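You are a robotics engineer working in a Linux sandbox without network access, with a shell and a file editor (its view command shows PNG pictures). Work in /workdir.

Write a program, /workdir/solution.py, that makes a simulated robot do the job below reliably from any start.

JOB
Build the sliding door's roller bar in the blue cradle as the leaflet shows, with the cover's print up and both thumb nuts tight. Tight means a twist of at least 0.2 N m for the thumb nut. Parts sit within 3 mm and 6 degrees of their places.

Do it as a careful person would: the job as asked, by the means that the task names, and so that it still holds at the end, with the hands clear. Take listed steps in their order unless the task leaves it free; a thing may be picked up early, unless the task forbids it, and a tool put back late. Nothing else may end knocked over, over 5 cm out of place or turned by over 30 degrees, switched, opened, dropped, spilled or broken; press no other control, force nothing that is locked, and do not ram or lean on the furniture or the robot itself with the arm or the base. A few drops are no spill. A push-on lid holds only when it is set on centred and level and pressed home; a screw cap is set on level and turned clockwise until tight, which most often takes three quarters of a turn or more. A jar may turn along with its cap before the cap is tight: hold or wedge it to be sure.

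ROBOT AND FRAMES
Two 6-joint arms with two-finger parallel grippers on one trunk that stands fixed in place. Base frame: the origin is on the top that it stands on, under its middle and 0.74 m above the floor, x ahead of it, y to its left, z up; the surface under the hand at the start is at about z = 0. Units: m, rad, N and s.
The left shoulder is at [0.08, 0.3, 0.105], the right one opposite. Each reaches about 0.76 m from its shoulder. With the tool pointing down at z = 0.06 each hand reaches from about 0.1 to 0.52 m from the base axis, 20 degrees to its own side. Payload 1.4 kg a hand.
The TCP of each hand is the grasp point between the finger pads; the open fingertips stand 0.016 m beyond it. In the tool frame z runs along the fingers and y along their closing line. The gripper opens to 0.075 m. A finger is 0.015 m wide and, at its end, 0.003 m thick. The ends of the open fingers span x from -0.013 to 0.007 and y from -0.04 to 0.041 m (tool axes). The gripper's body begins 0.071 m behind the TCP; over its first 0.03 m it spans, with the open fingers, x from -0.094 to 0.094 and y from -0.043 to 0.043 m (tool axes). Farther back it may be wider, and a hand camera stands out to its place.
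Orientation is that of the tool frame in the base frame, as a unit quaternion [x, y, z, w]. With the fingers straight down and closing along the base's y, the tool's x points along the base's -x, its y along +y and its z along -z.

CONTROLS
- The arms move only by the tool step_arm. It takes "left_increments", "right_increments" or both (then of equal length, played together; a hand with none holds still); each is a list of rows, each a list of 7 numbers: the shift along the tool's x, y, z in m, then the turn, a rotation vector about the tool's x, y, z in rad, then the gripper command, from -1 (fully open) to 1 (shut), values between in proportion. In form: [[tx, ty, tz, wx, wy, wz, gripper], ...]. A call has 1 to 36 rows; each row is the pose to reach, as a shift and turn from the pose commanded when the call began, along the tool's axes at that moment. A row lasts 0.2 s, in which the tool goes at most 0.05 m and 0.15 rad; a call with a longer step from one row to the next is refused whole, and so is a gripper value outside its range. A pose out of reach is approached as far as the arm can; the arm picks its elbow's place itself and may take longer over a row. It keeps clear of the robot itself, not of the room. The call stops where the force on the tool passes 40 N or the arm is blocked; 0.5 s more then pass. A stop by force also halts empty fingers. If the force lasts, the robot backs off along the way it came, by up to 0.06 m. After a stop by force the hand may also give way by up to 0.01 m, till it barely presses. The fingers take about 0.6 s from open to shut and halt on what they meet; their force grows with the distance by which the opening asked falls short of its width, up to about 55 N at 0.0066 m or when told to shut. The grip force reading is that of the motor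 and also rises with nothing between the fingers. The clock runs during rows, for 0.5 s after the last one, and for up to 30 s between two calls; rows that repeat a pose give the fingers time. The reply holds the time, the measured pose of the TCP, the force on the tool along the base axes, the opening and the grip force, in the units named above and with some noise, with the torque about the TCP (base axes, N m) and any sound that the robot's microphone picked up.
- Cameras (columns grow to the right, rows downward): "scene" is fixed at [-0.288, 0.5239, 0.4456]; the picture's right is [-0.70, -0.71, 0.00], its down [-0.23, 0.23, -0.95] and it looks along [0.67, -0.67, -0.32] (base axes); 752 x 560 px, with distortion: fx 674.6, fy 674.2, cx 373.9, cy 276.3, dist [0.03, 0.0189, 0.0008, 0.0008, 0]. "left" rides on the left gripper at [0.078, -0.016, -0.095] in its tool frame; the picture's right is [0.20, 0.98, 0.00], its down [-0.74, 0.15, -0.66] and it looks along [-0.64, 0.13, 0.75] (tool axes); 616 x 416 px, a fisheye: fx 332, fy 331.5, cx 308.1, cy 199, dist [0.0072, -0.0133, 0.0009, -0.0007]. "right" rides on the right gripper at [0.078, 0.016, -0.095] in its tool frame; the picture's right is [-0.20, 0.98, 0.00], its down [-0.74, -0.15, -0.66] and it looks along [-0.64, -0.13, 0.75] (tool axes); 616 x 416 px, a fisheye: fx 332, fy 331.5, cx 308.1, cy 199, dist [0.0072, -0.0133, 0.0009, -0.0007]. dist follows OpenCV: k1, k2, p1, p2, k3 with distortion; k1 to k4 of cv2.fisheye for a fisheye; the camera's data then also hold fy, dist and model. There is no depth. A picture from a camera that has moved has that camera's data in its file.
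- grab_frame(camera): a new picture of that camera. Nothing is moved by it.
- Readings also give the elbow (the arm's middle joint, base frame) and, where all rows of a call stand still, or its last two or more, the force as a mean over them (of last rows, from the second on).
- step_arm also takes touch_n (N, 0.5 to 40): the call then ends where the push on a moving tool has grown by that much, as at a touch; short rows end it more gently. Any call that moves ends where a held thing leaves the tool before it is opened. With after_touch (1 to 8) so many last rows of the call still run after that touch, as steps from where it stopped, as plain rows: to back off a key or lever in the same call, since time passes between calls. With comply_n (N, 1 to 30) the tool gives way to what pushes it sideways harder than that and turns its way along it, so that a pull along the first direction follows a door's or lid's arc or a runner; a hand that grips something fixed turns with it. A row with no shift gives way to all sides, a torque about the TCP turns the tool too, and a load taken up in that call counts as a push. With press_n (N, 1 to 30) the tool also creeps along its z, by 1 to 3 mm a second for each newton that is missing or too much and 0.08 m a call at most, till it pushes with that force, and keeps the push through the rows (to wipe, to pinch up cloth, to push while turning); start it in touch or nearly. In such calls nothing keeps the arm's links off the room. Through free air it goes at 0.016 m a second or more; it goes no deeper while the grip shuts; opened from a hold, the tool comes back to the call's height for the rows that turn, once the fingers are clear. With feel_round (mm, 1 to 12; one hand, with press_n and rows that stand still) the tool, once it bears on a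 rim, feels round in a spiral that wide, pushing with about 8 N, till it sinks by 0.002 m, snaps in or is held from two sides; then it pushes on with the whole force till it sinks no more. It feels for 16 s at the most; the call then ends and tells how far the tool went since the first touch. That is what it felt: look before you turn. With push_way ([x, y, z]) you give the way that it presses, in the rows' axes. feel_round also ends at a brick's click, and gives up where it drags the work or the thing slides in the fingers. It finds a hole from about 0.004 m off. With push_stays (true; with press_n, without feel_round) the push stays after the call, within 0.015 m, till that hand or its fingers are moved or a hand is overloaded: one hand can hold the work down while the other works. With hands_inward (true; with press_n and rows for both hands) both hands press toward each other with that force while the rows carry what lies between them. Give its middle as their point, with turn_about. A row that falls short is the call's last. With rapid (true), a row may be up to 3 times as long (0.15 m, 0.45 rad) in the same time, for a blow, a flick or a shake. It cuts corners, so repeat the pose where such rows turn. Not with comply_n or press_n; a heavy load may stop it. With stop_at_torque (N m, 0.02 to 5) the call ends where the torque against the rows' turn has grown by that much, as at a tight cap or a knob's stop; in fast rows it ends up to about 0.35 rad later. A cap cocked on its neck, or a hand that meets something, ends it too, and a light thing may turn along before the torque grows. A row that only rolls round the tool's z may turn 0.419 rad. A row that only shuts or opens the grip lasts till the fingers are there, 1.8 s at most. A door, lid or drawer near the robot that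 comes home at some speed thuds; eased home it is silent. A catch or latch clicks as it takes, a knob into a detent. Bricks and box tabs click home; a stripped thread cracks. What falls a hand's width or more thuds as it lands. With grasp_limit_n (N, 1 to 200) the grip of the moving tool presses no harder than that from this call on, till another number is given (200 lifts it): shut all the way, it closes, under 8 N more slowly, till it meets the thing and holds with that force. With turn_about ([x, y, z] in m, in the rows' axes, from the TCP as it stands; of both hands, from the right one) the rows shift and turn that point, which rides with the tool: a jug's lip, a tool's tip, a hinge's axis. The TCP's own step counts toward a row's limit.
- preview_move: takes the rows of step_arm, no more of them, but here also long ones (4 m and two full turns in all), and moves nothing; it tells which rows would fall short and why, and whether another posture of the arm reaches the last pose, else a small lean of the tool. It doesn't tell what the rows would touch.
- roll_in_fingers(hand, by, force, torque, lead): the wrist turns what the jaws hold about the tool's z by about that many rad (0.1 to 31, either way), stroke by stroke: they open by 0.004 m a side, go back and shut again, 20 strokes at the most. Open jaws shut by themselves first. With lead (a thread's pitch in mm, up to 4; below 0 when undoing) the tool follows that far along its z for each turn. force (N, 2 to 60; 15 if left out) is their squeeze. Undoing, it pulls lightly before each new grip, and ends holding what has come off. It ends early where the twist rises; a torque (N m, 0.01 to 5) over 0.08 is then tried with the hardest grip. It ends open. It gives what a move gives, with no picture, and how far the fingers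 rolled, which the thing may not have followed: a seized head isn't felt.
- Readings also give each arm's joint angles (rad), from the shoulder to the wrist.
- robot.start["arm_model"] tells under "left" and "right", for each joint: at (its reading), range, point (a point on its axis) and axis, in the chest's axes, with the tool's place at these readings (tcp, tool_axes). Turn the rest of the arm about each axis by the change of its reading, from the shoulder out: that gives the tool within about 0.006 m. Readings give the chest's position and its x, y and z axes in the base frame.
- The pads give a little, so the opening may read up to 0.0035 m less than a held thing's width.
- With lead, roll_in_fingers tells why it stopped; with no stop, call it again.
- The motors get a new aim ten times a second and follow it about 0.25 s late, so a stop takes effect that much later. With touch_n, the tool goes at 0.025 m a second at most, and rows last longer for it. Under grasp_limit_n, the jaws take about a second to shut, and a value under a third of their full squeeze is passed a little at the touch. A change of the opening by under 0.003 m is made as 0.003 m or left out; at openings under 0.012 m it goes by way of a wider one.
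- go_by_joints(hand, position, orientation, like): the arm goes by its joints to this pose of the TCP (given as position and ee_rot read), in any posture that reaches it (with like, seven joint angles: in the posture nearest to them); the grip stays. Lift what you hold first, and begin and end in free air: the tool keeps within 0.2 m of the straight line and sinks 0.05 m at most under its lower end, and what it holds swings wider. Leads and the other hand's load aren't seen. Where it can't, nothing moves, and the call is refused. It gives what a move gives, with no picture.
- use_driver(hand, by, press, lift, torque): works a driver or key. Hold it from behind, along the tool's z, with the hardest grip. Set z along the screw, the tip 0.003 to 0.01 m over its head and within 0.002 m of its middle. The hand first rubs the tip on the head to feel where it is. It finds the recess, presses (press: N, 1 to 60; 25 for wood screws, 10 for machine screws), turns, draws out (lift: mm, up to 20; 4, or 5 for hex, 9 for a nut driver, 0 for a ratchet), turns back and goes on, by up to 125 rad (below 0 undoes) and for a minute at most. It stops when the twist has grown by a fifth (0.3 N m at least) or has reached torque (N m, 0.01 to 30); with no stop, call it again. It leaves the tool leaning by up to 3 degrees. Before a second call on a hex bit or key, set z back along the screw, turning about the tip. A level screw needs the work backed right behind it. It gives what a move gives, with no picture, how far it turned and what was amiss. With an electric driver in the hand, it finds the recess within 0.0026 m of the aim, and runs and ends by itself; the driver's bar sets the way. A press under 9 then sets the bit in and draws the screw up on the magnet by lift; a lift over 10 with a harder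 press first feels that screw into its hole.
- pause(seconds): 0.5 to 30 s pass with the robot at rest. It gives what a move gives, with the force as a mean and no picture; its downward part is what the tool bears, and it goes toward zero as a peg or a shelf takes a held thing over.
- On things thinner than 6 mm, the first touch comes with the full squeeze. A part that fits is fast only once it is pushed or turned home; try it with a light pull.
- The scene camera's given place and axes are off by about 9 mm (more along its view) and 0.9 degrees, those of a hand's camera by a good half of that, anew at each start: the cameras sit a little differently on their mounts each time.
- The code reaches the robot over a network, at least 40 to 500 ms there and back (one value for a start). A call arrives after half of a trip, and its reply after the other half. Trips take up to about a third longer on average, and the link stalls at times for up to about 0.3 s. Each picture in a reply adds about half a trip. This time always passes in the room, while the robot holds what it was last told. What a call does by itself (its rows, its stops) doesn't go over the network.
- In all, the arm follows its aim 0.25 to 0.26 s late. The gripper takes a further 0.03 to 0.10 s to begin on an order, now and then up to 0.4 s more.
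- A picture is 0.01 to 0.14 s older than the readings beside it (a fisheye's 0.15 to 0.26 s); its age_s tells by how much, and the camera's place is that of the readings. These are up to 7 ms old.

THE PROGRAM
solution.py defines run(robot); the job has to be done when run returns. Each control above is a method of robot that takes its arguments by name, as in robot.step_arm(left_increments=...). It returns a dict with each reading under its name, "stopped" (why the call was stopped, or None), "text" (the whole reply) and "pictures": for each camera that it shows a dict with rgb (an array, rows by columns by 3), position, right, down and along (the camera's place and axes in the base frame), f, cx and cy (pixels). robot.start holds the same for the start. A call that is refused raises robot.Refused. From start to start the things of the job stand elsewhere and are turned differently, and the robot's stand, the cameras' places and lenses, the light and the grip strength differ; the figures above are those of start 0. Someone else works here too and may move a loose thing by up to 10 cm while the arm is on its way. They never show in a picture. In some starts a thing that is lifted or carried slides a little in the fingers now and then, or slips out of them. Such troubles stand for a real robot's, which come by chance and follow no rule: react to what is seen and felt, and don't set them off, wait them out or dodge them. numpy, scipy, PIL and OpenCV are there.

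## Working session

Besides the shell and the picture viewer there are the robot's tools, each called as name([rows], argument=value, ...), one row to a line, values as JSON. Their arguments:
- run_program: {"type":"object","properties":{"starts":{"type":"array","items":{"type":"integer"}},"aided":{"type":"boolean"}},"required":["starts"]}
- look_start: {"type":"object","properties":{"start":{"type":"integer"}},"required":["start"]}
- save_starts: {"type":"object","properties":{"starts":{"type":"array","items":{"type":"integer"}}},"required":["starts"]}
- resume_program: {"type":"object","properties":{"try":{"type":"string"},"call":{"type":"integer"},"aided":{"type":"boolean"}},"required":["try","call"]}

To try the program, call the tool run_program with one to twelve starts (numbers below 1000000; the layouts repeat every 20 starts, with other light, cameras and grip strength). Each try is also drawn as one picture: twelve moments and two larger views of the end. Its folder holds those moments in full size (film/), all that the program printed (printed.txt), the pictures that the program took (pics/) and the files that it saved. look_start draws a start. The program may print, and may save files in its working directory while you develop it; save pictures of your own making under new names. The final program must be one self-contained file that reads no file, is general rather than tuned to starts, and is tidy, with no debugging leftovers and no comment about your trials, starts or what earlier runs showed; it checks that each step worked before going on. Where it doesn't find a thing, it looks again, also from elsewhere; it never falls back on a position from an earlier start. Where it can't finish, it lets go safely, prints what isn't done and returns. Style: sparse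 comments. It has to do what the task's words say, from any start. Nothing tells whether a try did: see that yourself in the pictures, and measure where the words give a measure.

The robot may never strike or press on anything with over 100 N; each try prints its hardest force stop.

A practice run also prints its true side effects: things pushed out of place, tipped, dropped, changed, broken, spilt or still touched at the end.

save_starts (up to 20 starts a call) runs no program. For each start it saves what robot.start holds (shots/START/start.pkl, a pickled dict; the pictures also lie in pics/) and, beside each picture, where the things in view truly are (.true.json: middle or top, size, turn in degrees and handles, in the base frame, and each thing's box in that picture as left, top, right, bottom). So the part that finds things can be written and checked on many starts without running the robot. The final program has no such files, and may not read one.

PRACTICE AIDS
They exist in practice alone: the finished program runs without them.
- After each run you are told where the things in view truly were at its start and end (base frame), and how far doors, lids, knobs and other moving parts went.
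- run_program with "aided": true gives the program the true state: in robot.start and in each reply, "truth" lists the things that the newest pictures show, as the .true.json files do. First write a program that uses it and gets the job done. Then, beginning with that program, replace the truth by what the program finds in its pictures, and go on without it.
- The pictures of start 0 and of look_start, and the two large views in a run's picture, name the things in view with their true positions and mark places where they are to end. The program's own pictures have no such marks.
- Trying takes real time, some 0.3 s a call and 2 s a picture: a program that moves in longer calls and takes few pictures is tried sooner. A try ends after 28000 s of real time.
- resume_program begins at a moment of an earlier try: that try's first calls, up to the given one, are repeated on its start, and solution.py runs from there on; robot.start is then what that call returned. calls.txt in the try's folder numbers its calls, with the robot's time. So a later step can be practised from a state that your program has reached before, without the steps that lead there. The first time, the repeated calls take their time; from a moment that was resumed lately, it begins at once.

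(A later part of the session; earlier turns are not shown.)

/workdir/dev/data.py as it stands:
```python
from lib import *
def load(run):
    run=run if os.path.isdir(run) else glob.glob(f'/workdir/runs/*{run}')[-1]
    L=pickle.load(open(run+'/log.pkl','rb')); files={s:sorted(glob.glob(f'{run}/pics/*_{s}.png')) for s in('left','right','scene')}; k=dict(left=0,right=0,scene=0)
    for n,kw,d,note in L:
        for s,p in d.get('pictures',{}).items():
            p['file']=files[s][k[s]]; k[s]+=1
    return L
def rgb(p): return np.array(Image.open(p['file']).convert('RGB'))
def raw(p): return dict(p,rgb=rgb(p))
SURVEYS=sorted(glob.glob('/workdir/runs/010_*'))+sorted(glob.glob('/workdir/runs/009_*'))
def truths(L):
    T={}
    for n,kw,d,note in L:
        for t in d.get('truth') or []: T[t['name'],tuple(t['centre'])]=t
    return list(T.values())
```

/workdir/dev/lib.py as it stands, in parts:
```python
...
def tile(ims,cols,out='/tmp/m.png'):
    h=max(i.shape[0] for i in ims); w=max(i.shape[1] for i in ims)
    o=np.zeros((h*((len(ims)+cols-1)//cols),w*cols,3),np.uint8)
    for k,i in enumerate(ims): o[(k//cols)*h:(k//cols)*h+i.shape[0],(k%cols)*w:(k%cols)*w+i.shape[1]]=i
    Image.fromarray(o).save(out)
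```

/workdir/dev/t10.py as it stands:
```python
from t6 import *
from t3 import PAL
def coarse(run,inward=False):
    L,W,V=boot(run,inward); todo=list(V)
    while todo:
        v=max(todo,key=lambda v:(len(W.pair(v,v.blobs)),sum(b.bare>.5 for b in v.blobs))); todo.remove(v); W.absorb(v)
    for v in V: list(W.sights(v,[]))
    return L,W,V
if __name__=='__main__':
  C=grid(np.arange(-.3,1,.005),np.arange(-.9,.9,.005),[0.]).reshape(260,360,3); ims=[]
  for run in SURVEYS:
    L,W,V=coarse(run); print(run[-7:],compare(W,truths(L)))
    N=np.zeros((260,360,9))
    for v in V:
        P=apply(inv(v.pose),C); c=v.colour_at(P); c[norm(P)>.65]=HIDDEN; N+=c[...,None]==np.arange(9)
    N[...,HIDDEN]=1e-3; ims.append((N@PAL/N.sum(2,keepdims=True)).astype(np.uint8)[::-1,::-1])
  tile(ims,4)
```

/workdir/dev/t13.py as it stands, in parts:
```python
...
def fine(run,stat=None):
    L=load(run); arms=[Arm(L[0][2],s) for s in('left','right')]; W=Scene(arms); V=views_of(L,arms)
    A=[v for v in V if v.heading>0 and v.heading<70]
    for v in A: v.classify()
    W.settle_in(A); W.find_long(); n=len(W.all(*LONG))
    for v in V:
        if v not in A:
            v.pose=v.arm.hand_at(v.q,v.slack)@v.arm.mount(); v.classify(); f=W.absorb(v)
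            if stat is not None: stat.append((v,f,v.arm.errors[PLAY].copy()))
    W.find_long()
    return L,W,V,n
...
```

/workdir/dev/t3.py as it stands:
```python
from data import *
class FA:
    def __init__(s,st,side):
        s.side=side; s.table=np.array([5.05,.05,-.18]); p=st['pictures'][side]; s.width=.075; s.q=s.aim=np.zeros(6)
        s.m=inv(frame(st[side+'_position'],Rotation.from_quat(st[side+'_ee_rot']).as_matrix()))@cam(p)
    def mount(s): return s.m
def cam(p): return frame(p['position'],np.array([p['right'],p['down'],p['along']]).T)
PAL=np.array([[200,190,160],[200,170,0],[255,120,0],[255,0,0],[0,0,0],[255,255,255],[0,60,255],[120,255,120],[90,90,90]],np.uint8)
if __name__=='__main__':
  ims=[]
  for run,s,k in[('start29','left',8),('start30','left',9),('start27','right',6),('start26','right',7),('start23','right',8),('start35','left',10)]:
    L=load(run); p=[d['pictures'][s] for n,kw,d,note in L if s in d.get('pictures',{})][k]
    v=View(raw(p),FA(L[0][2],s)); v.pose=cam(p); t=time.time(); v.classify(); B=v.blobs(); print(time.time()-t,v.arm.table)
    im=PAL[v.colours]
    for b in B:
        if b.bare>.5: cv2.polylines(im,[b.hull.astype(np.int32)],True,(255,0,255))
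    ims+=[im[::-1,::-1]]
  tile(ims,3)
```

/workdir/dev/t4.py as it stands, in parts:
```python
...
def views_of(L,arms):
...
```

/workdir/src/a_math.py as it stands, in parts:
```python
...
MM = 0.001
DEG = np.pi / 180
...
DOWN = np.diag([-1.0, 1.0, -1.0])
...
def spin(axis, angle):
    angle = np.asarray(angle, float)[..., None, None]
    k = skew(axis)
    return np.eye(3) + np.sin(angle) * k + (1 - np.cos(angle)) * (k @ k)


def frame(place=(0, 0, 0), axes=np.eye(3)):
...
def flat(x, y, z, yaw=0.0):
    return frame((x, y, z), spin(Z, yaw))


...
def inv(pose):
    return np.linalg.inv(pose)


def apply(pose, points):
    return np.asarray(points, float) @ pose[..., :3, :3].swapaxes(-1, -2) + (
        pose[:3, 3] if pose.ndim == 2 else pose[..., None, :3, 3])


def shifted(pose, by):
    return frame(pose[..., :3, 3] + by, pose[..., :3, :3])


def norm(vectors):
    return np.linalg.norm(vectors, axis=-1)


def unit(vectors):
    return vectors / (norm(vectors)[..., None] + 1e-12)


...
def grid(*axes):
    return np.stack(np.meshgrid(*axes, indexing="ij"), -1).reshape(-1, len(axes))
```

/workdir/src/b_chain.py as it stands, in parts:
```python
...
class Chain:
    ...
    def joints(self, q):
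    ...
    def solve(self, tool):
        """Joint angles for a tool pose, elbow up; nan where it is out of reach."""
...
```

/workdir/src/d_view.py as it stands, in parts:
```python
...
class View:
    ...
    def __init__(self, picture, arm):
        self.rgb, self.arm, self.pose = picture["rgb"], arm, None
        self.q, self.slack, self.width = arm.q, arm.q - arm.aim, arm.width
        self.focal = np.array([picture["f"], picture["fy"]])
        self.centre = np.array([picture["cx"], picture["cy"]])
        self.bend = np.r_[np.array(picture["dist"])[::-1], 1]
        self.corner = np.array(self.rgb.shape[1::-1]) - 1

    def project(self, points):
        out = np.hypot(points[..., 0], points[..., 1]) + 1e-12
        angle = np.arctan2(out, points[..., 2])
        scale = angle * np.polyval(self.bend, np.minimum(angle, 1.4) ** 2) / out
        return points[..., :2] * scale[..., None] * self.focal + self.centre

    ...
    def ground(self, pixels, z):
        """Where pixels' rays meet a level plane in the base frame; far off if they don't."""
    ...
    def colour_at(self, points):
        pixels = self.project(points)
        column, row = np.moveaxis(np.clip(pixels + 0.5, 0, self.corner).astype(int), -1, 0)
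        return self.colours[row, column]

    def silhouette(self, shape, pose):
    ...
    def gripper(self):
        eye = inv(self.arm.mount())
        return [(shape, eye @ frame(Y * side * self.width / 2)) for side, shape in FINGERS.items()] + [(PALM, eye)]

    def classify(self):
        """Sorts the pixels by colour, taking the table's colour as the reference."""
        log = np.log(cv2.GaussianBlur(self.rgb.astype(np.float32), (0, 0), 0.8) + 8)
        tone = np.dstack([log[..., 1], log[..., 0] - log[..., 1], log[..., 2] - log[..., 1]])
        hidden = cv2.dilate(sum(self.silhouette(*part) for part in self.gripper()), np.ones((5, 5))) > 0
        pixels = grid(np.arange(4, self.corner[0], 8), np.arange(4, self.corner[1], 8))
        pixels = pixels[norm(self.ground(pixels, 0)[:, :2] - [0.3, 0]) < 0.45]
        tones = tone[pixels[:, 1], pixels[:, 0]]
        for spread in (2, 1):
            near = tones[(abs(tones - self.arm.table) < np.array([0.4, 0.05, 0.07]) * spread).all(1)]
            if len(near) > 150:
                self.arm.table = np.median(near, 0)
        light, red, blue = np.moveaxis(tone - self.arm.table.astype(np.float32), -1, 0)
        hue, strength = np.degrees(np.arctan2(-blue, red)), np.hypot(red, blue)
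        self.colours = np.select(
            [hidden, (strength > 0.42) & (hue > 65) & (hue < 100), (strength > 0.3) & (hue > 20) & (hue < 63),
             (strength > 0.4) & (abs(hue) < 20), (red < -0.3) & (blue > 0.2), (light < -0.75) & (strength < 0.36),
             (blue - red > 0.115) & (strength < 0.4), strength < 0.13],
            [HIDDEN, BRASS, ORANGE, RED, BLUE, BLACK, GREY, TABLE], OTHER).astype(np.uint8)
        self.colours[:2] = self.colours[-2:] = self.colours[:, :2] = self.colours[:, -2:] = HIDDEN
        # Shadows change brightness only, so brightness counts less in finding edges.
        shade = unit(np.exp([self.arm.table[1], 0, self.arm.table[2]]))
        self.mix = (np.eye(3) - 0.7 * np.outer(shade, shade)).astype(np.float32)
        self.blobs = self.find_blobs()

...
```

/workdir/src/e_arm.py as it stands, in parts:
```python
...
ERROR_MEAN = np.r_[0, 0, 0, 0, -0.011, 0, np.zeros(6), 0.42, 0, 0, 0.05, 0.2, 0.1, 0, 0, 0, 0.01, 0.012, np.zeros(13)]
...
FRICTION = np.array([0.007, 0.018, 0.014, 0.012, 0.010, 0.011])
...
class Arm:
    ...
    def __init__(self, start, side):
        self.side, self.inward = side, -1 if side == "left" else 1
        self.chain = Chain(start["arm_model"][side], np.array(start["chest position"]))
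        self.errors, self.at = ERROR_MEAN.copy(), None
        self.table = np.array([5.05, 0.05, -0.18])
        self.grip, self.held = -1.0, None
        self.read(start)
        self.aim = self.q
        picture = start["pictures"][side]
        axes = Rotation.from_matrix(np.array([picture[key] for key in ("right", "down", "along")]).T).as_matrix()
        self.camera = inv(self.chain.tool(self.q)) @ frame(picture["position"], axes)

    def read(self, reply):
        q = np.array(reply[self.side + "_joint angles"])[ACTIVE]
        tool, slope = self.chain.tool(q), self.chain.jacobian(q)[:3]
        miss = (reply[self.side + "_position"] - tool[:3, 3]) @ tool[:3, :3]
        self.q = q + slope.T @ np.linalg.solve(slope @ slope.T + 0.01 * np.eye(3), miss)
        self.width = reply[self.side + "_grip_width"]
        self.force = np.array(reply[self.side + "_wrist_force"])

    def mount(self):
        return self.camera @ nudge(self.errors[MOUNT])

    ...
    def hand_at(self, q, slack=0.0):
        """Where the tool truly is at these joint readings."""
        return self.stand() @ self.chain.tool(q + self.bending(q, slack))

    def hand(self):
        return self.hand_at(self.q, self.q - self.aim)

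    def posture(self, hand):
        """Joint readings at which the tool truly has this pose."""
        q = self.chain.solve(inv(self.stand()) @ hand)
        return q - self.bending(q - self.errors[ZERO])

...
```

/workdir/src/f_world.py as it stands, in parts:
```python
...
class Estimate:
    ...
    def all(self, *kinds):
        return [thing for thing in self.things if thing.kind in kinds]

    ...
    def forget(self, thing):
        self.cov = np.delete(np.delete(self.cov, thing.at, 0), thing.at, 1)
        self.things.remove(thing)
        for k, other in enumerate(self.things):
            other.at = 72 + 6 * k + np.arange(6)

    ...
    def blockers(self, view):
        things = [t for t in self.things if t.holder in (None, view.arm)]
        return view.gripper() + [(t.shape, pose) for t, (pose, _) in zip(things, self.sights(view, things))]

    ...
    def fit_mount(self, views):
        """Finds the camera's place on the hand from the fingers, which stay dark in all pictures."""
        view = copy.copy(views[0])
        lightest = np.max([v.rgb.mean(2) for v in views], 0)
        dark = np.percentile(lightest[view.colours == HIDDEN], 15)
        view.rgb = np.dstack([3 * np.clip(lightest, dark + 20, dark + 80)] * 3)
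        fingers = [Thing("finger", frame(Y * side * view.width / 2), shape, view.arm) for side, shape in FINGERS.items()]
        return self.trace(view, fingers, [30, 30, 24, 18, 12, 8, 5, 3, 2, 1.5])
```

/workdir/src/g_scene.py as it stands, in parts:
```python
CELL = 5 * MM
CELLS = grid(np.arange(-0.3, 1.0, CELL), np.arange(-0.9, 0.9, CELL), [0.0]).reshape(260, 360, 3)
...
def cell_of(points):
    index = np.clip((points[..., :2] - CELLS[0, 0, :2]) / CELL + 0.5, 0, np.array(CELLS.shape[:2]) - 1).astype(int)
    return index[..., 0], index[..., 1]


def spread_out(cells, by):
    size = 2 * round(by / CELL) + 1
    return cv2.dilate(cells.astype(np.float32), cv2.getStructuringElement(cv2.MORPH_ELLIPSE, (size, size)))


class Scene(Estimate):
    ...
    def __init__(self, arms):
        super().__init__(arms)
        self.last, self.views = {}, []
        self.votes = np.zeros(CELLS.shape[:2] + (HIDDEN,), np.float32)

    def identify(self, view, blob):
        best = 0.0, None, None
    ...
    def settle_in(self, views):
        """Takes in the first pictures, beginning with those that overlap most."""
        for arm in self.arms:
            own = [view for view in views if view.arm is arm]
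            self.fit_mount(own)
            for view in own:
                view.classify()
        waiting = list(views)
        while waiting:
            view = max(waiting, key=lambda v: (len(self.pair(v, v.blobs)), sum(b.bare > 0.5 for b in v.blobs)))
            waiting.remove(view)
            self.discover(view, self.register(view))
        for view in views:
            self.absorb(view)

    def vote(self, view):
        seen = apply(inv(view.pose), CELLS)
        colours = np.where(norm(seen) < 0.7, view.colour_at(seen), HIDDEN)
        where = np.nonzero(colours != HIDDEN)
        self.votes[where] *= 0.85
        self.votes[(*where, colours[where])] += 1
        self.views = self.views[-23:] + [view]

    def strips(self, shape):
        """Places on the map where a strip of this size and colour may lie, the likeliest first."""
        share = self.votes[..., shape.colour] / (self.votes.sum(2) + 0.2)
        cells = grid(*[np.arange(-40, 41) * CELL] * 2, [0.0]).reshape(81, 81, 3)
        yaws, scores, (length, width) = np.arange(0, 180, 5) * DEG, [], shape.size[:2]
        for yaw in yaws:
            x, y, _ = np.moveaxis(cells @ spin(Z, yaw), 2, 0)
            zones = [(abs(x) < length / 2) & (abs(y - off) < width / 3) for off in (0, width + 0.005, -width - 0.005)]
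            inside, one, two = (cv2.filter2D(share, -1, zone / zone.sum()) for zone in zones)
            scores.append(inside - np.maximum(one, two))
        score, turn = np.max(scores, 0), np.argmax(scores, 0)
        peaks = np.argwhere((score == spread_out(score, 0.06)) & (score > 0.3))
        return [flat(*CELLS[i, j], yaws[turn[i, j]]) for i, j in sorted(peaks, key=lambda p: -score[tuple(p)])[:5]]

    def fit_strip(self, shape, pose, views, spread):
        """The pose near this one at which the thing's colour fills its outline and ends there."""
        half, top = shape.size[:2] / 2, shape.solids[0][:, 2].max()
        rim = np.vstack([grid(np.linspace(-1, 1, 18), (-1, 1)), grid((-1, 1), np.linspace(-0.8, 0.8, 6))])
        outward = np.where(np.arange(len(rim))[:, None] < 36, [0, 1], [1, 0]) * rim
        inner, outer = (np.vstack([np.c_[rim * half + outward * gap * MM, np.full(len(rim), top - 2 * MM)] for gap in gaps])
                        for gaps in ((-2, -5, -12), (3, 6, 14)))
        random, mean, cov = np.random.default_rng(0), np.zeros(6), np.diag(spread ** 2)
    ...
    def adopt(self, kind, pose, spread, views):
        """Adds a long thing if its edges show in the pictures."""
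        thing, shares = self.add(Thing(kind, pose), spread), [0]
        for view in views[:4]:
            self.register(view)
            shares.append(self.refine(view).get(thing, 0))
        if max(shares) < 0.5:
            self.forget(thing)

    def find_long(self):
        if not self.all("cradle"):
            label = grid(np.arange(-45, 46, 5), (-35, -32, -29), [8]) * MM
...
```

```bash
cd /workdir; cat > src/h_room.py <<'E'


# ---------------------------------------------------------------- keeping clear

FINE = 2 * MM
FLOOR = tuple(round(n * CELL / FINE) for n in CELLS.shape[:2])


def lattice(x, y, z, step):
    return grid(*[np.linspace(a, b, round((b - a) / step) + 1) for a, b in (x, y, z)]) * MM


FINGER = FINGERS[1].points[(FINGERS[1].points[:, 2] > -0.025) | (np.arange(len(FINGERS[1].points)) % 3 == 0)]
BULK = np.vstack([lattice((-94, 8), (-45, 45), (-101, -71), 15), lattice((-84, -4), (-40, 40), (-270, -110), 27),
                  lattice((52, 97), (-40, 40), (-125, -76), 15), lattice((0, 50), (-25, 25), (-140, -100), 20)])


def finger_points(opening):
    half = FINGER + Y * np.asarray(opening)[..., None, None] / 2
    return np.concatenate([half, half * [1, -1, 1]], -2)


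def fine_cell(points):
    index = np.clip((points[..., :2] - CELLS[0, 0, :2] + CELL / 2) / FINE, 0, np.array(FLOOR) - 1).astype(int)
    return index[..., 0], index[..., 1]


def widened(heights, by):
    size = 2 * round(by / FINE) + 1
    return cv2.dilate(heights, cv2.getStructuringElement(cv2.MORPH_ELLIPSE, (size, size)))


class Room:
    """Height maps of what one arm has to keep clear of, with three margins."""

    def __init__(self, scene, arm, without=None):
        self.arm = arm
        hard, clutter = scene.terrain()
        for place, radius, height in [((0, 0, 0), 0.055, 0.6)] + [(a.chain.foot, 0.05, 0.2) for a in scene.arms]:
            hard[norm(CELLS - place) < radius] = height
        for other in scene.arms:
            if other is not arm:
                links = other.chain.joints(other.q)[1]
                points = np.vstack([apply(other.hand(), np.vstack([BULK, finger_points(other.width)])),
                                    np.linspace(links[1:-1], links[2:], 12).reshape(-1, 3)])
                taken = np.zeros_like(hard)
                taken[cell_of(points)] = 0.6
                hard = np.maximum(hard, spread_out(taken, 0.03))
        hard, clutter = (cv2.resize(heights, FLOOR[::-1]) for heights in (hard, clutter))
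        for thing in scene.things:
            if thing is not without and not thing.holder:
                points = apply(thing.pose, thing.shape.top)
                np.maximum.at(hard, fine_cell(points), points[:, 2].astype(np.float32))
        self.tight = widened(hard, 2 * MM)
        self.easy = widened(np.maximum(hard, clutter), 4 * MM)
        self.wide = widened(self.easy, 8 * MM)

    @staticmethod
    def gap(heights, poses, points):
        placed = apply(poses, points)
        return (placed[..., 2] - heights[fine_cell(placed)]).min(-1)

    def headroom(self, q, opening=None):
        """Least height of the hand and its load over the surroundings, for each posture."""
        arm = self.arm
        points = [BULK, finger_points(arm.width if opening is None else opening)[::2]]
        if arm.held:
            outline = np.vstack([arm.held.shape.points, arm.held.shape.face * [1, 1, 0]])
            points.append(apply(arm.held.pose, outline))
        return self.gap(self.wide, arm.hand_at(q), np.vstack(points))

    def lifted(self, q, by):
        chain = self.arm.chain
        tool = chain.tool(q)
        up = chain.solve(shifted(tool, Z * by))
        if np.isnan(up).any():
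            up = q - np.eye(6)[1] * by / norm(tool[:3, 3] - chain.foot)
        return np.clip(up, *(chain.limits + [0.04, -0.04]).T)

    def route(self, goal, opening=None):
        """Postures that lead to the goal, no higher than needed; None if there is no way."""
        start, chain = self.arm.q, self.arm.chain
        margin = min(12 * MM, *self.headroom(np.array([start, goal]), opening) - 1.5 * MM)
        low = min(chain.tool(start)[2, 3], chain.tool(goal)[2, 3])
        tucked = chain.solve(frame(chain.foot + (0.22, 0, 0.14), DOWN))
        for pull, height in [(pull, height) for pull in (0, 0.5, 1) for height in np.arange(0, 0.15, 0.015)]:
            ends = [self.lifted(q, max(low + height - chain.tool(q)[2, 3], 0)) for q in (start, goal)]
            inner = [q + pull * (tucked - q) * [0, 1, 1, 1, 1, 0] for q in ends]
            corners = np.array([start, ends[0], *inner, ends[1], goal])
            if self.headroom(along(chain, corners, 0.008), opening).min() >= margin:
                return corners


def progress(chain, postures):
    """Way covered at each posture, in metres, with turns counted in."""
    tools = chain.tool(postures)
    steps = np.maximum(norm(np.diff(tools[:, :3, 3], axis=0)), 0.25 * norm(np.diff(postures, axis=0)))
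    return np.r_[0, np.cumsum(steps + 1e-9)]


def along(chain, corners, step, ease=0.0):
    """Postures spaced along the way through the corners, closer at its ends if eased."""
    dense = np.vstack([np.linspace(corners[:-1], corners[1:], 8, axis=1).reshape(-1, 6)])
    way = progress(chain, dense)
    share = np.linspace(0, 1, int(way[-1] / step * (1 + ease / 2)) + 2 + int(3 * ease))
    share += ease * (share ** 2 * (3 - 2 * share) - share)
    return np.array([np.interp(share * way[-1], way, joint) for joint in dense.T]).T


# ---------------------------------------------------------------- grips

PAD = np.array([0.5, 0, 10]) * MM
PITCHES = np.array([-20, -10, 0, 10, 18, 25, 31, 36, 41]) * DEG
# Where a kind is held: x, y, turn of the closing line, width, height of the fingertips, cost.
HOLDS = {
    "bush": [(0, 0, 0, 14, 4, 0)],
    "wheel": [(0, 0, 0, 35, 1.8, 0)],
    "spacer": [(0, 0, 0, 13, 4, 0)],
    "nut": [(0, 0, 0, 25, 4.5, 0)],
    "buffer": [(0, 0, 0, 38, 4, 0), (0, 0, 90, 22, 4, 0)],
    "guide": [(0, 0, 90, 32, 4, 0), (0, -9, 0, 44, 3, 2)],
    "plate": [(0, 0, 0, 4, 6, 0), (0, 0, 90, 16, 6, 1)],
    "cover": [(x, 0, 0, 46, z, abs(x) / 12 + (z > 0)) for x in (0, -20, 20, -40, 40, -60, 60) for z in (-3, 0.9)],
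}


class Grips:
    """All tool poses in which a kind may be held, in the thing's frame."""

    def __init__(self, kind):
        shape, rows = SHAPES[kind], []
        self.spins = flat(0, 0, 0, np.arange(0, 360, 360 / (shape.turns or 24)) * DEG)
        for x, y, turn, width, tips, cost in HOLDS[kind]:
            for yaw, pitch in grid((turn * DEG, (turn + 180) * DEG)[:1 + (shape.turns == 1)], PITCHES):
                axes = spin(Z, yaw) @ spin(Y, -pitch) @ DOWN
                place = np.array([x, y, 0]) * MM - axes @ PAD
                place[2] = tips * MM - (FINGER @ axes[2]).min()
                body = apply(frame(place, axes), BULK)
                above = (abs(body - shape.middle)[:, :2] < shape.size[:2] / 2).all(1)
                if (body[above, 2] > shape.size[2] - 5 * MM).all():
                    rows.append((frame(place, axes), width * MM, pitch, cost))
        self.poses, self.widths, self.pitches, self.costs = map(np.array, zip(*rows))

    def rate(self, room, pose, lift, slack):
        """For each grip on a thing at this pose: the least cost, and the turn of the thing that has it."""
        arm = room.arm
        hands = pose @ self.spins[:, None] @ self.poses
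        outward = 0.012 * unit((pose[:3, 3] - arm.chain.foot) * [1, 1, 0])
        q = arm.posture(np.array([shifted(hands, by) for by in (0, Z * lift, outward)]))
        margin = arm.chain.margin(q).min(0)
        costs = np.full(margin.shape, np.inf)
        at = np.nonzero(margin > 0.06)
        if len(at[0]):
            fingers = finger_points(self.widths[at[1]] + 2 * slack)
            tight, easy = (np.minimum(room.gap(h, hands[at], fingers), room.gap(room.easy, hands[at], BULK) - 4 * MM)
                           for h in (room.tight, room.easy))
            costs[at] = (np.where(tight > 0, 0, np.inf) + 3 * np.clip(-easy / (4 * MM), 0, 1)
                         + 0.15 * q[0][at][:, 5] ** 2 + 0.1 / margin[at])
        return costs.min(0), self.spins[costs.argmin(0)]


GRIPS = {kind: Grips(kind) for kind in HOLDS}
E
python3 - <<'E'
p='/workdir/src/g_scene.py'; s=open(p).read()
a=s.index("    def vote(self"); b=s.index("    def strips(")
s=s[:a]+'''    def vote(self, view):
        """Notes each cell's colour on the map, leaving out the things that are known."""
        known = np.zeros_like(view.colours)
        for shape, pose in self.blockers(view):
            known |= view.silhouette(shape, pose)
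        view = copy.copy(view)
        colours, view.colours = view.colours, np.where(cv2.dilate(known, np.ones((7, 7))), HIDDEN, view.colours)
        seen = apply(inv(view.pose), CELLS)
        shown = np.where(norm(seen) < 0.7, view.colour_at(seen), HIDDEN)
        where = np.nonzero(shown != HIDDEN)
        self.votes[where] *= 0.85
        self.votes[(*where, shown[where])] += 1
        view.colours = colours
        self.views = self.views[-23:] + [view]

    def footprint(self, things, margin):
        cells = np.zeros(CELLS.shape[:2])
        for thing in things:
            cells[cell_of(apply(thing.pose, thing.shape.top))] = 1
        return spread_out(cells, margin) > 0

    def terrain(self):
        """Heights of what isn't known: wide patches of no table are taken as tall, narrow ones as low clutter."""
        table, total = self.votes[..., TABLE], self.votes.sum(2)
        self.trodden |= self.footprint([t for t in self.things if not t.holder], 0.025)
        depth = cv2.distanceTransform((~self.trodden & (table <= 0.25 * total)).astype(np.uint8), cv2.DIST_L2, 3) * CELL
        return 4 * np.maximum(depth - 0.02, 0), np.float32(0.016) * (total > 2 * table + 0.5)

'''+s[b:]
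s=s.replace("""        self.votes = np.zeros(CELLS.shape[:2] + (HIDDEN,), np.float32)
""","""        self.votes = np.zeros(CELLS.shape[:2] + (HIDDEN,), np.float32)
        self.trodden = np.any([norm(CELLS - at) < 0.16 for at in (0, *[arm.chain.foot for arm in arms])], 0)
""")
s=s.replace("""        if max(shares) < 0.5:
            self.forget(thing)
""","""        if max(shares) < 0.5:
            self.forget(thing)
        else:
            self.votes[self.footprint([thing], 0.03), thing.shape.colour] = 0
""")
open(p,'w').write(s)
E
cat > dev/t14.py <<'E'
from t13 import *
ims=[]
for run in SURVEYS:
    L,W,V,n=fine(run); t=time.time()
    for a in W.arms: a.q=a.chain.solve(frame(a.chain.foot+(.17,0,.14),DOWN))
    R=Room(W,W.arms[0]); dt=time.time()-t; pickle.dump((W.things,W.cov,W.arms,W.votes,W.trodden),open(f'/tmp/W{run[-2:].strip("t")}.pkl','wb'))
    im=cv2.applyColorMap(np.clip(np.sqrt(R.easy/.2)*255,0,255).astype(np.uint8),cv2.COLORMAP_TURBO)[100:600,70:830,::-1]
    ims.append(cv2.resize(im[::-1,::-1],None,fx=.5,fy=.5,interpolation=cv2.INTER_AREA))
print(dt,{k:len(g.poses) for k,g in GRIPS.items()},len(FINGER),len(BULK)); tile(ims,4)
E
cd dev; rm /tmp/m.png; python3 t14.py
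```

```text
0.014320611953735352 {'bush': 9, 'wheel': 9, 'spacer': 9, 'nut': 9, 'buffer': 18, 'guide': 36, 'plate': 32, 'cover': 252} 454 403
```

View /tmp/m.png

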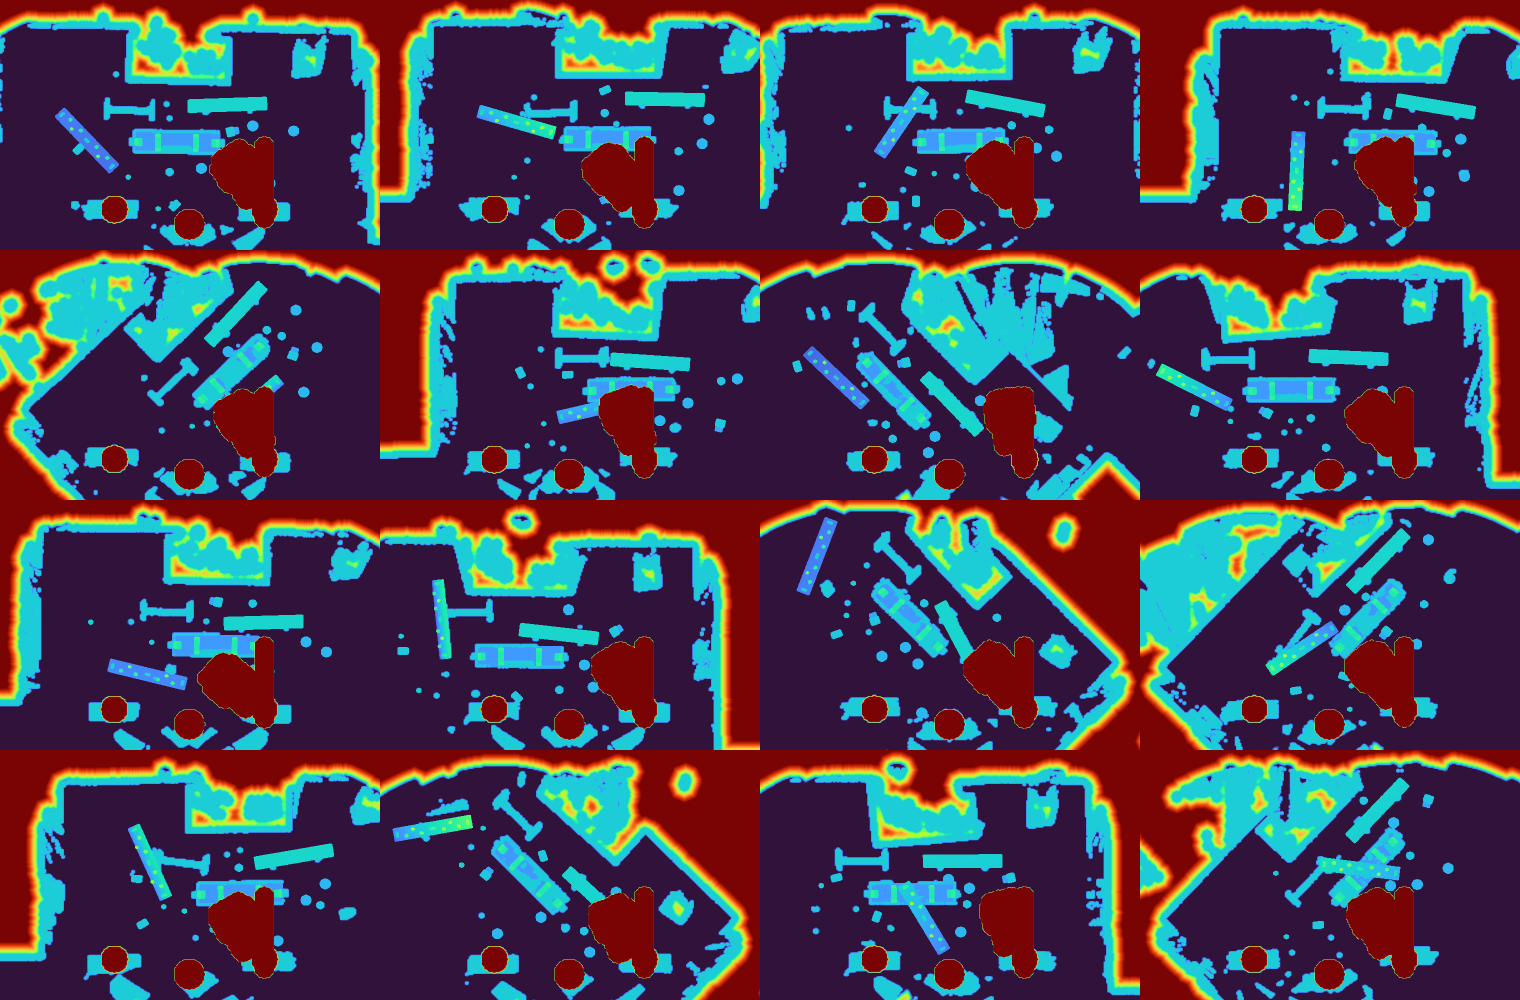

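```bash
cd /workdir/dev; cat > t15.py <<'E'
from t4 import *
for run in SURVEYS[::2]:
    L=load(run); arms=[Arm(L[0][2],s) for s in('left','right')]; V=views_of(L,arms)
    for a in arms:
        T=[]; 
        for v in V:
            if v.arm is a: a.table=np.array([5.05,.05,-.18]); v.classify(); T.append(np.r_[a.table,0<v.heading<70])
        T=np.array(T); m=np.median(T[T[:,3]>0,:3],0); print(run[-2:],a.side[0],m,'inward dev',abs(T[T[:,3]>0,:3]-m).max(0),'all',abs(T[:,:3]-m).max(0))
E
python3 t15.py
```

```text
22 l [ 5.12  0.07 -0.19] inward dev [0.1  0.   0.01] all [0.11 0.02 0.01]
22 r [ 5.11  0.05 -0.17] inward dev [0.09 0.   0.01] all [0.09 0.01 0.01]
25 l [ 5.21  0.05 -0.19] inward dev [0.08 0.   0.01] all [0.16 0.   0.02]
25 r [ 5.06  0.06 -0.24] inward dev [0.07 0.   0.02] all [0.07 0.01 0.06]
27 l [ 5.11  0.03 -0.18] inward dev [0.1  0.01 0.03] all [0.21 0.02 0.03]
27 r [ 5.13  0.05 -0.2 ] inward dev [0.08 0.01 0.01] all [0.08 0.01 0.02]
29 l [ 4.94  0.04 -0.17] inward dev [0.08 0.   0.02] all [0.11 0.01 0.02]
29 r [ 4.94  0.01 -0.15] inward dev [0.1  0.   0.02] all [0.28 0.04 0.03]
33 l [ 5.2   0.03 -0.19] inward dev [0.08 0.   0.01] all [0.15 0.02 0.01]
33 r [ 5.04  0.03 -0.17] inward dev [0.06 0.   0.01] all [0.09 0.02 0.01]
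37 l [ 4.96  0.04 -0.22] inward dev [0.07 0.   0.02] all [0.13 0.01 0.04]
37 r [ 5.05  0.03 -0.22] inward dev [0.1  0.   0.03] all [0.24 0.02 0.04]
t0 l [ 5.13  0.07 -0.2 ] inward dev [0.1  0.01 0.01] all [0.1  0.02 0.02]
t0 r [ 5.1   0.03 -0.17] inward dev [0.06 0.   0.02] all [0.14 0.02 0.02]
12 l [ 5.24  0.03 -0.21] inward dev [0.16 0.   0.01] all [0.19 0.02 0.03]
12 r [ 5.16  0.04 -0.2 ] inward dev [0.12 0.   0.01] all [0.13 0.01 0.02]
```

```bash
cd /workdir/dev; cat > t15.py <<'E'
from t10 import *
ims=[]
for run in ['start39','start29','start22','start27','start23','009_start4']:
    L,W,V=coarse(run); S=np.zeros((260,360)); N=S+1e-6; 
    for v in V:
        log=np.log(cv2.GaussianBlur(v.rgb.astype(np.float32),(0,0),.8)+8); br=log[...,2]-log[...,0]-(v.arm.table[2]-v.arm.table[1])
        P=apply(inv(v.pose),CELLS); ok=(v.colour_at(P)!=HIDDEN)&(norm(P)<.7); px=np.clip(v.project(P),0,v.corner).astype(int); S+=ok*br[px[...,1],px[...,0]]; N=N+ok
    ims.append(cv2.resize(cv2.applyColorMap(np.clip((S/N+.1)/.35*255,0,255).astype(np.uint8),cv2.COLORMAP_TURBO)[::-1,::-1,::-1],None,fx=1.25,fy=1.25))
bar=cv2.applyColorMap(np.tile(np.linspace(0,255,350).astype(np.uint8),(14,1)),cv2.COLORMAP_TURBO)[...,::-1].copy(); bar[:,::50]=255; ims[0][:14,:350]=bar
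tile(ims,3)
E
rm /tmp/m.png; python3 t15.py
```

```text
(no output)
```

View /tmp/m.png

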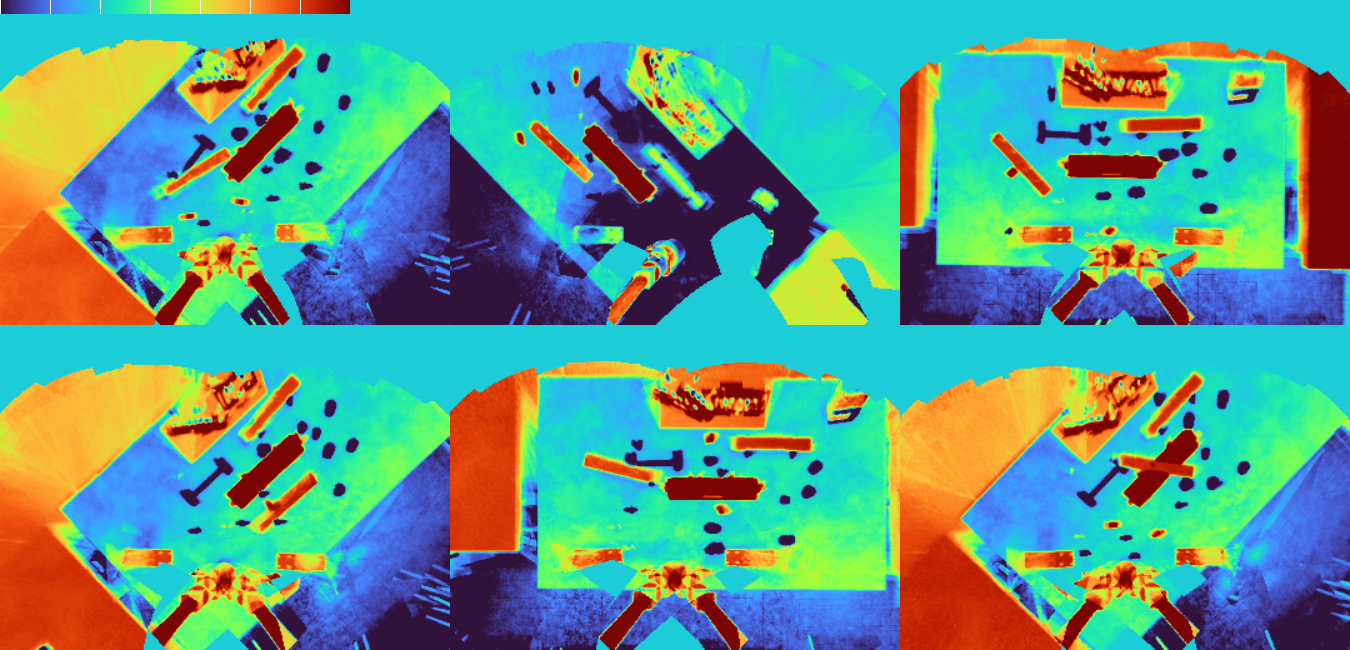

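```bash
cd /workdir/dev; cat > t15.py <<'E'
from t10 import *
ims=[]
for run in ['start39','start29','start23']:
    L,W,V=coarse(run); S=np.zeros((260,360,3)); N=np.zeros((260,360,1))+1e-6; ref={}
    for a in W.arms:
        T=[]
        for v in V:
            if v.arm is a and 0<v.heading<70: a.table=np.array([5.05,.05,-.18]); v.classify(); T.append(a.table)
        ref[a]=np.median(T,0)
    for v in V:
        log=np.log(cv2.GaussianBlur(v.rgb.astype(np.float32),(0,0),.8)+8); tone=np.dstack([log[...,1],log[...,0]-log[...,1],log[...,2]-log[...,1]])-ref[v.arm]
        P=apply(inv(v.pose),CELLS); ok=((v.colour_at(P)!=HIDDEN)&(norm(P)<.7))[...,None]; px=np.clip(v.project(P),0,v.corner).astype(int); S+=ok*tone[px[...,1],px[...,0]]; N=N+ok
    M=S/N
    for m in((M[...,0]+.4)/.7,(-M[...,1]+.04)/.14,(M[...,2]-M[...,1]+.1)/.35): ims.append(cv2.resize(cv2.applyColorMap(np.clip(m*255,0,255).astype(np.uint8),cv2.COLORMAP_TURBO)[::-1,::-1,::-1],None,fx=1.1,fy=1.1))
bar=cv2.applyColorMap(np.tile(np.linspace(0,255,350).astype(np.uint8),(14,1)),cv2.COLORMAP_TURBO)[...,::-1].copy(); bar[:,::50]=255; ims[0][:14,:350]=bar
tile(ims,3)
E
rm /tmp/m.png; python3 t15.py
```

```text
(no output)
```

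View /tmp/m.png

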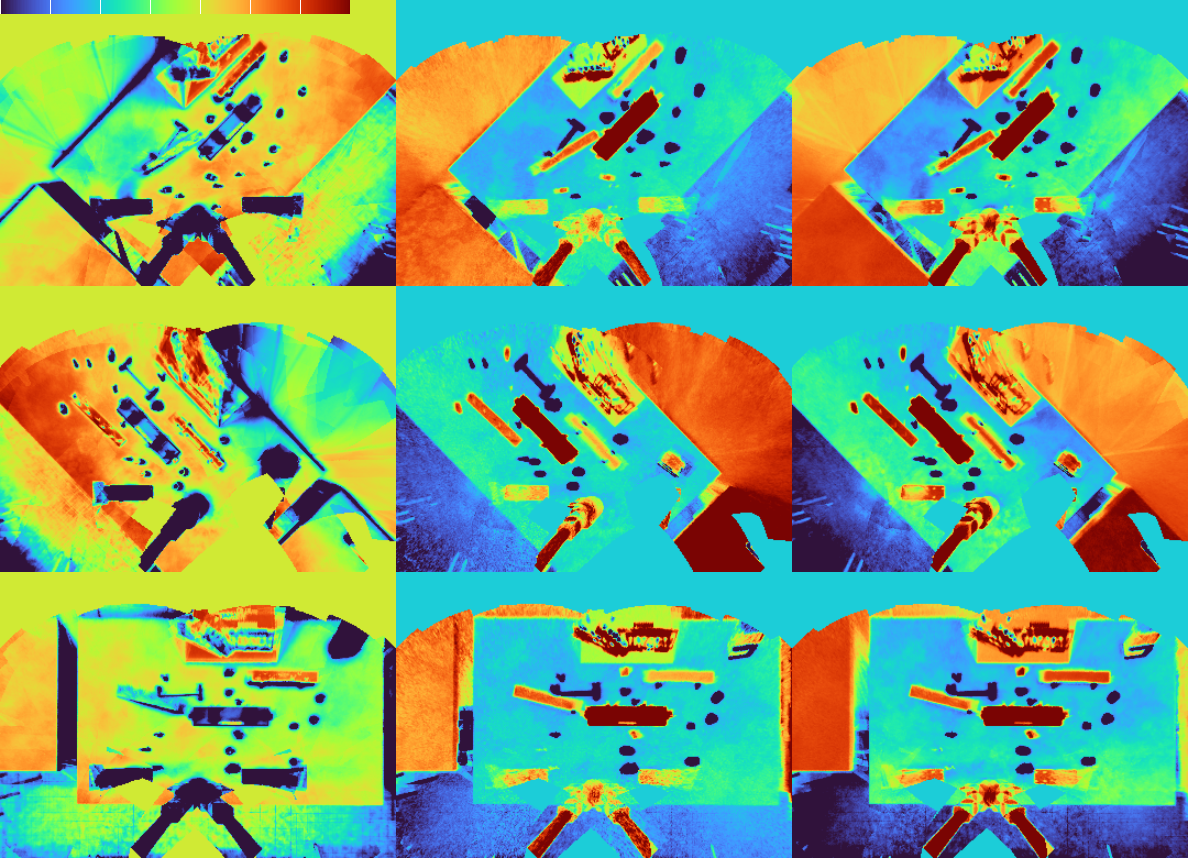

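```bash
cd /workdir; python3 - <<'E'
p='/workdir/src/d_view.py'; s=open(p).read()
a=s.index("    def classify(self"); b=s.index("        light, red, blue =")
s=s[:a]+'''    def tones(self):
        log = np.log(cv2.GaussianBlur(self.rgb.astype(np.float32), (0, 0), 0.8) + 8)
        return np.dstack([log[..., 1], log[..., 0] - log[..., 1], log[..., 2] - log[..., 1]])

    def hidden(self):
        return cv2.dilate(sum(self.silhouette(*part) for part in self.gripper()), np.ones((5, 5))) > 0

    def ground_tones(self):
        pixels = grid(np.arange(4, self.corner[0], 8), np.arange(4, self.corner[1], 8))
        column, row = pixels[norm(self.ground(pixels, 0)[:, :2] - [0.3, 0]) < 0.3].T
        return self.tones()[row, column][~self.hidden()[row, column]]

    def classify(self):
        """Sorts the pixels by colour, taking the table's colour as the reference."""
        tone, hidden = self.tones(), self.hidden()
'''+s[b:]
s=s.replace("(blue - red > 0.115)","(blue - red > 0.11)")
s=s.replace("self.rgb, self.arm, self.pose = picture[\"rgb\"], arm, None","self.rgb, self.arm, self.pose = picture[\"rgb\"], arm, arm.hand() @ arm.mount()")
open(p,'w').write(s)
p='/workdir/src/f_world.py'; s=open(p).read()
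s=s.replace("lightest[view.colours == HIDDEN]","lightest[view.hidden()]")
open(p,'w').write(s)
p='/workdir/src/g_scene.py'; s=open(p).read()
s=s.replace("""            self.fit_mount(own)
""","""            self.fit_mount(own)
            tones = np.vstack([view.ground_tones() for view in own])
            arm.table = np.median(tones, 0)
            for spread in (2, 1, 1):
                arm.table = np.median(tones[(abs(tones - arm.table) < np.array([0.4, 0.05, 0.07]) * spread).all(1)], 0)
""")
s=s.replace("self.footprint([t for t in self.things if not t.holder], 0.025)","self.footprint([t for t in self.all(*LONG) if not t.holder], 0.025)")
s=s.replace("(table <= 0.25 * total)","(table <= 0.4 * total)")
open(p,'w').write(s)
p='/workdir/src/e_arm.py'; s=open(p).read()
s=s.replace("""        self.errors, self.at = ERROR_MEAN.copy(), None
        self.table = np.array([5.05, 0.05, -0.18])
        self.grip, self.held = -1.0, None
""","""        self.errors, self.at, self.table = ERROR_MEAN.copy(), None, None
        self.grip, self.held = -1.0, None
        self.lags, self.ways = np.array([-FRICTION, FRICTION]), np.ones(6, int)
""")
open(p,'w').write(s)
p='/workdir/dev/t13.py'; s=open(p).read()
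s=s.replace("    for v in A: v.classify()\n","")
open(p,'w').write(s)
p='/workdir/dev/t14.py'; s=open(p).read()
s=s.replace("a.q=a.chain.solve","a.q=a.aim=a.chain.solve").replace("fx=.5,fy=.5","fx=.35,fy=.35")
open(p,'w').write(s)
E
cd dev; python3 t13.py | head -16; rm /tmp/m.png; python3 t14.py
```

```text
Traceback (most recent call last):
  File "/workdir/dev/t13.py", line 22, in <module>
    t=time.time(); L,W,V,n=fine(run,S); T=truths(L); E,K=rigid(W,T); ER+=[a.errors for a in W.arms]
                           ~~~~^^^^^^^
  File "/workdir/dev/t13.py", line 5, in fine
    W.settle_in(A); W.find_long(); n=len(W.all(*LONG))
    ~~~~~~~~~~~^^^
  File "/workdir/src/g_scene.py", line 100, in settle_in
    self.fit_mount(own)
    ~~~~~~~~~~~~~~^^^^^
  File "/workdir/src/f_world.py", line 216, in fit_mount
    return self.trace(view, fingers, [30, 30, 24, 18, 12, 8, 5, 3, 2, 1.5])
           ~~~~~~~~~~^^^^^^^^^^^^^^^^^^^^^^^^^^^^^^^^^^^^^^^^^^^^^^^^^^^^^^
  File "/workdir/src/f_world.py", line 205, in trace
    self.update(measure, reaches)
    ~~~~~~~~~~~^^^^^^^^^^^^^^^^^^
  File "/workdir/src/f_world.py", line 60, in update
    for slope, weight, pull in measure(setting):
                               ~~~~~~~^^^^^^^^^
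  File "/workdir/src/f_world.py", line 193, in measure
    miss, slope, contrast, normals, outward = self.match(view, image, thing.shape, pose, index, reach)
                                              ~~~~~~~~~~^^^^^^^^^^^^^^^^^^^^^^^^^^^^^^^^^^^^^^^^^^^^^^
  File "/workdir/src/f_world.py", line 174, in match
    miss, contrast = view.find_edges(image, pixels, normals, reach)
                     ~~~~~~~~~~~~~~~^^^^^^^^^^^^^^^^^^^^^^^^^^^^^^^
  File "/workdir/src/d_view.py", line 142, in find_edges
    rise, steps = norm(rise @ self.mix) / 16, steps[3:-3]
                              ^^^^^^^^
AttributeError: 'View' object has no attribute 'mix'
Traceback (most recent call last):
  File "/workdir/dev/t14.py", line 4, in <module>
    L,W,V,n=fine(run); t=time.time()
            ~~~~^^^^^
  File "/workdir/dev/t13.py", line 5, in fine
    W.settle_in(A); W.find_long(); n=len(W.all(*LONG))
    ~~~~~~~~~~~^^^
  File "/workdir/src/g_scene.py", line 100, in settle_in
    self.fit_mount(own)
    ~~~~~~~~~~~~~~^^^^^
  File "/workdir/src/f_world.py", line 216, in fit_mount
    return self.trace(view, fingers, [30, 30, 24, 18, 12, 8, 5, 3, 2, 1.5])
           ~~~~~~~~~~^^^^^^^^^^^^^^^^^^^^^^^^^^^^^^^^^^^^^^^^^^^^^^^^^^^^^^
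  File "/workdir/src/f_world.py", line 205, in trace
    self.update(measure, reaches)
    ~~~~~~~~~~~^^^^^^^^^^^^^^^^^^
  File "/workdir/src/f_world.py", line 60, in update
    for slope, weight, pull in measure(setting):
                               ~~~~~~~^^^^^^^^^
  File "/workdir/src/f_world.py", line 193, in measure
    miss, slope, contrast, normals, outward = self.match(view, image, thing.shape, pose, index, reach)
                                              ~~~~~~~~~~^^^^^^^^^^^^^^^^^^^^^^^^^^^^^^^^^^^^^^^^^^^^^^
  File "/workdir/src/f_world.py", line 174, in match
    miss, contrast = view.find_edges(image, pixels, normals, reach)
                     ~~~~~~~~~~~~~~~^^^^^^^^^^^^^^^^^^^^^^^^^^^^^^^
  File "/workdir/src/d_view.py", line 142, in find_edges
    rise, steps = norm(rise @ self.mix) / 16, steps[3:-3]
                              ^^^^^^^^
AttributeError: 'View' object has no attribute 'mix'
```

View /tmp/m.png

```text
The path /tmp/m.png does not exist. Please provide a valid path.
```

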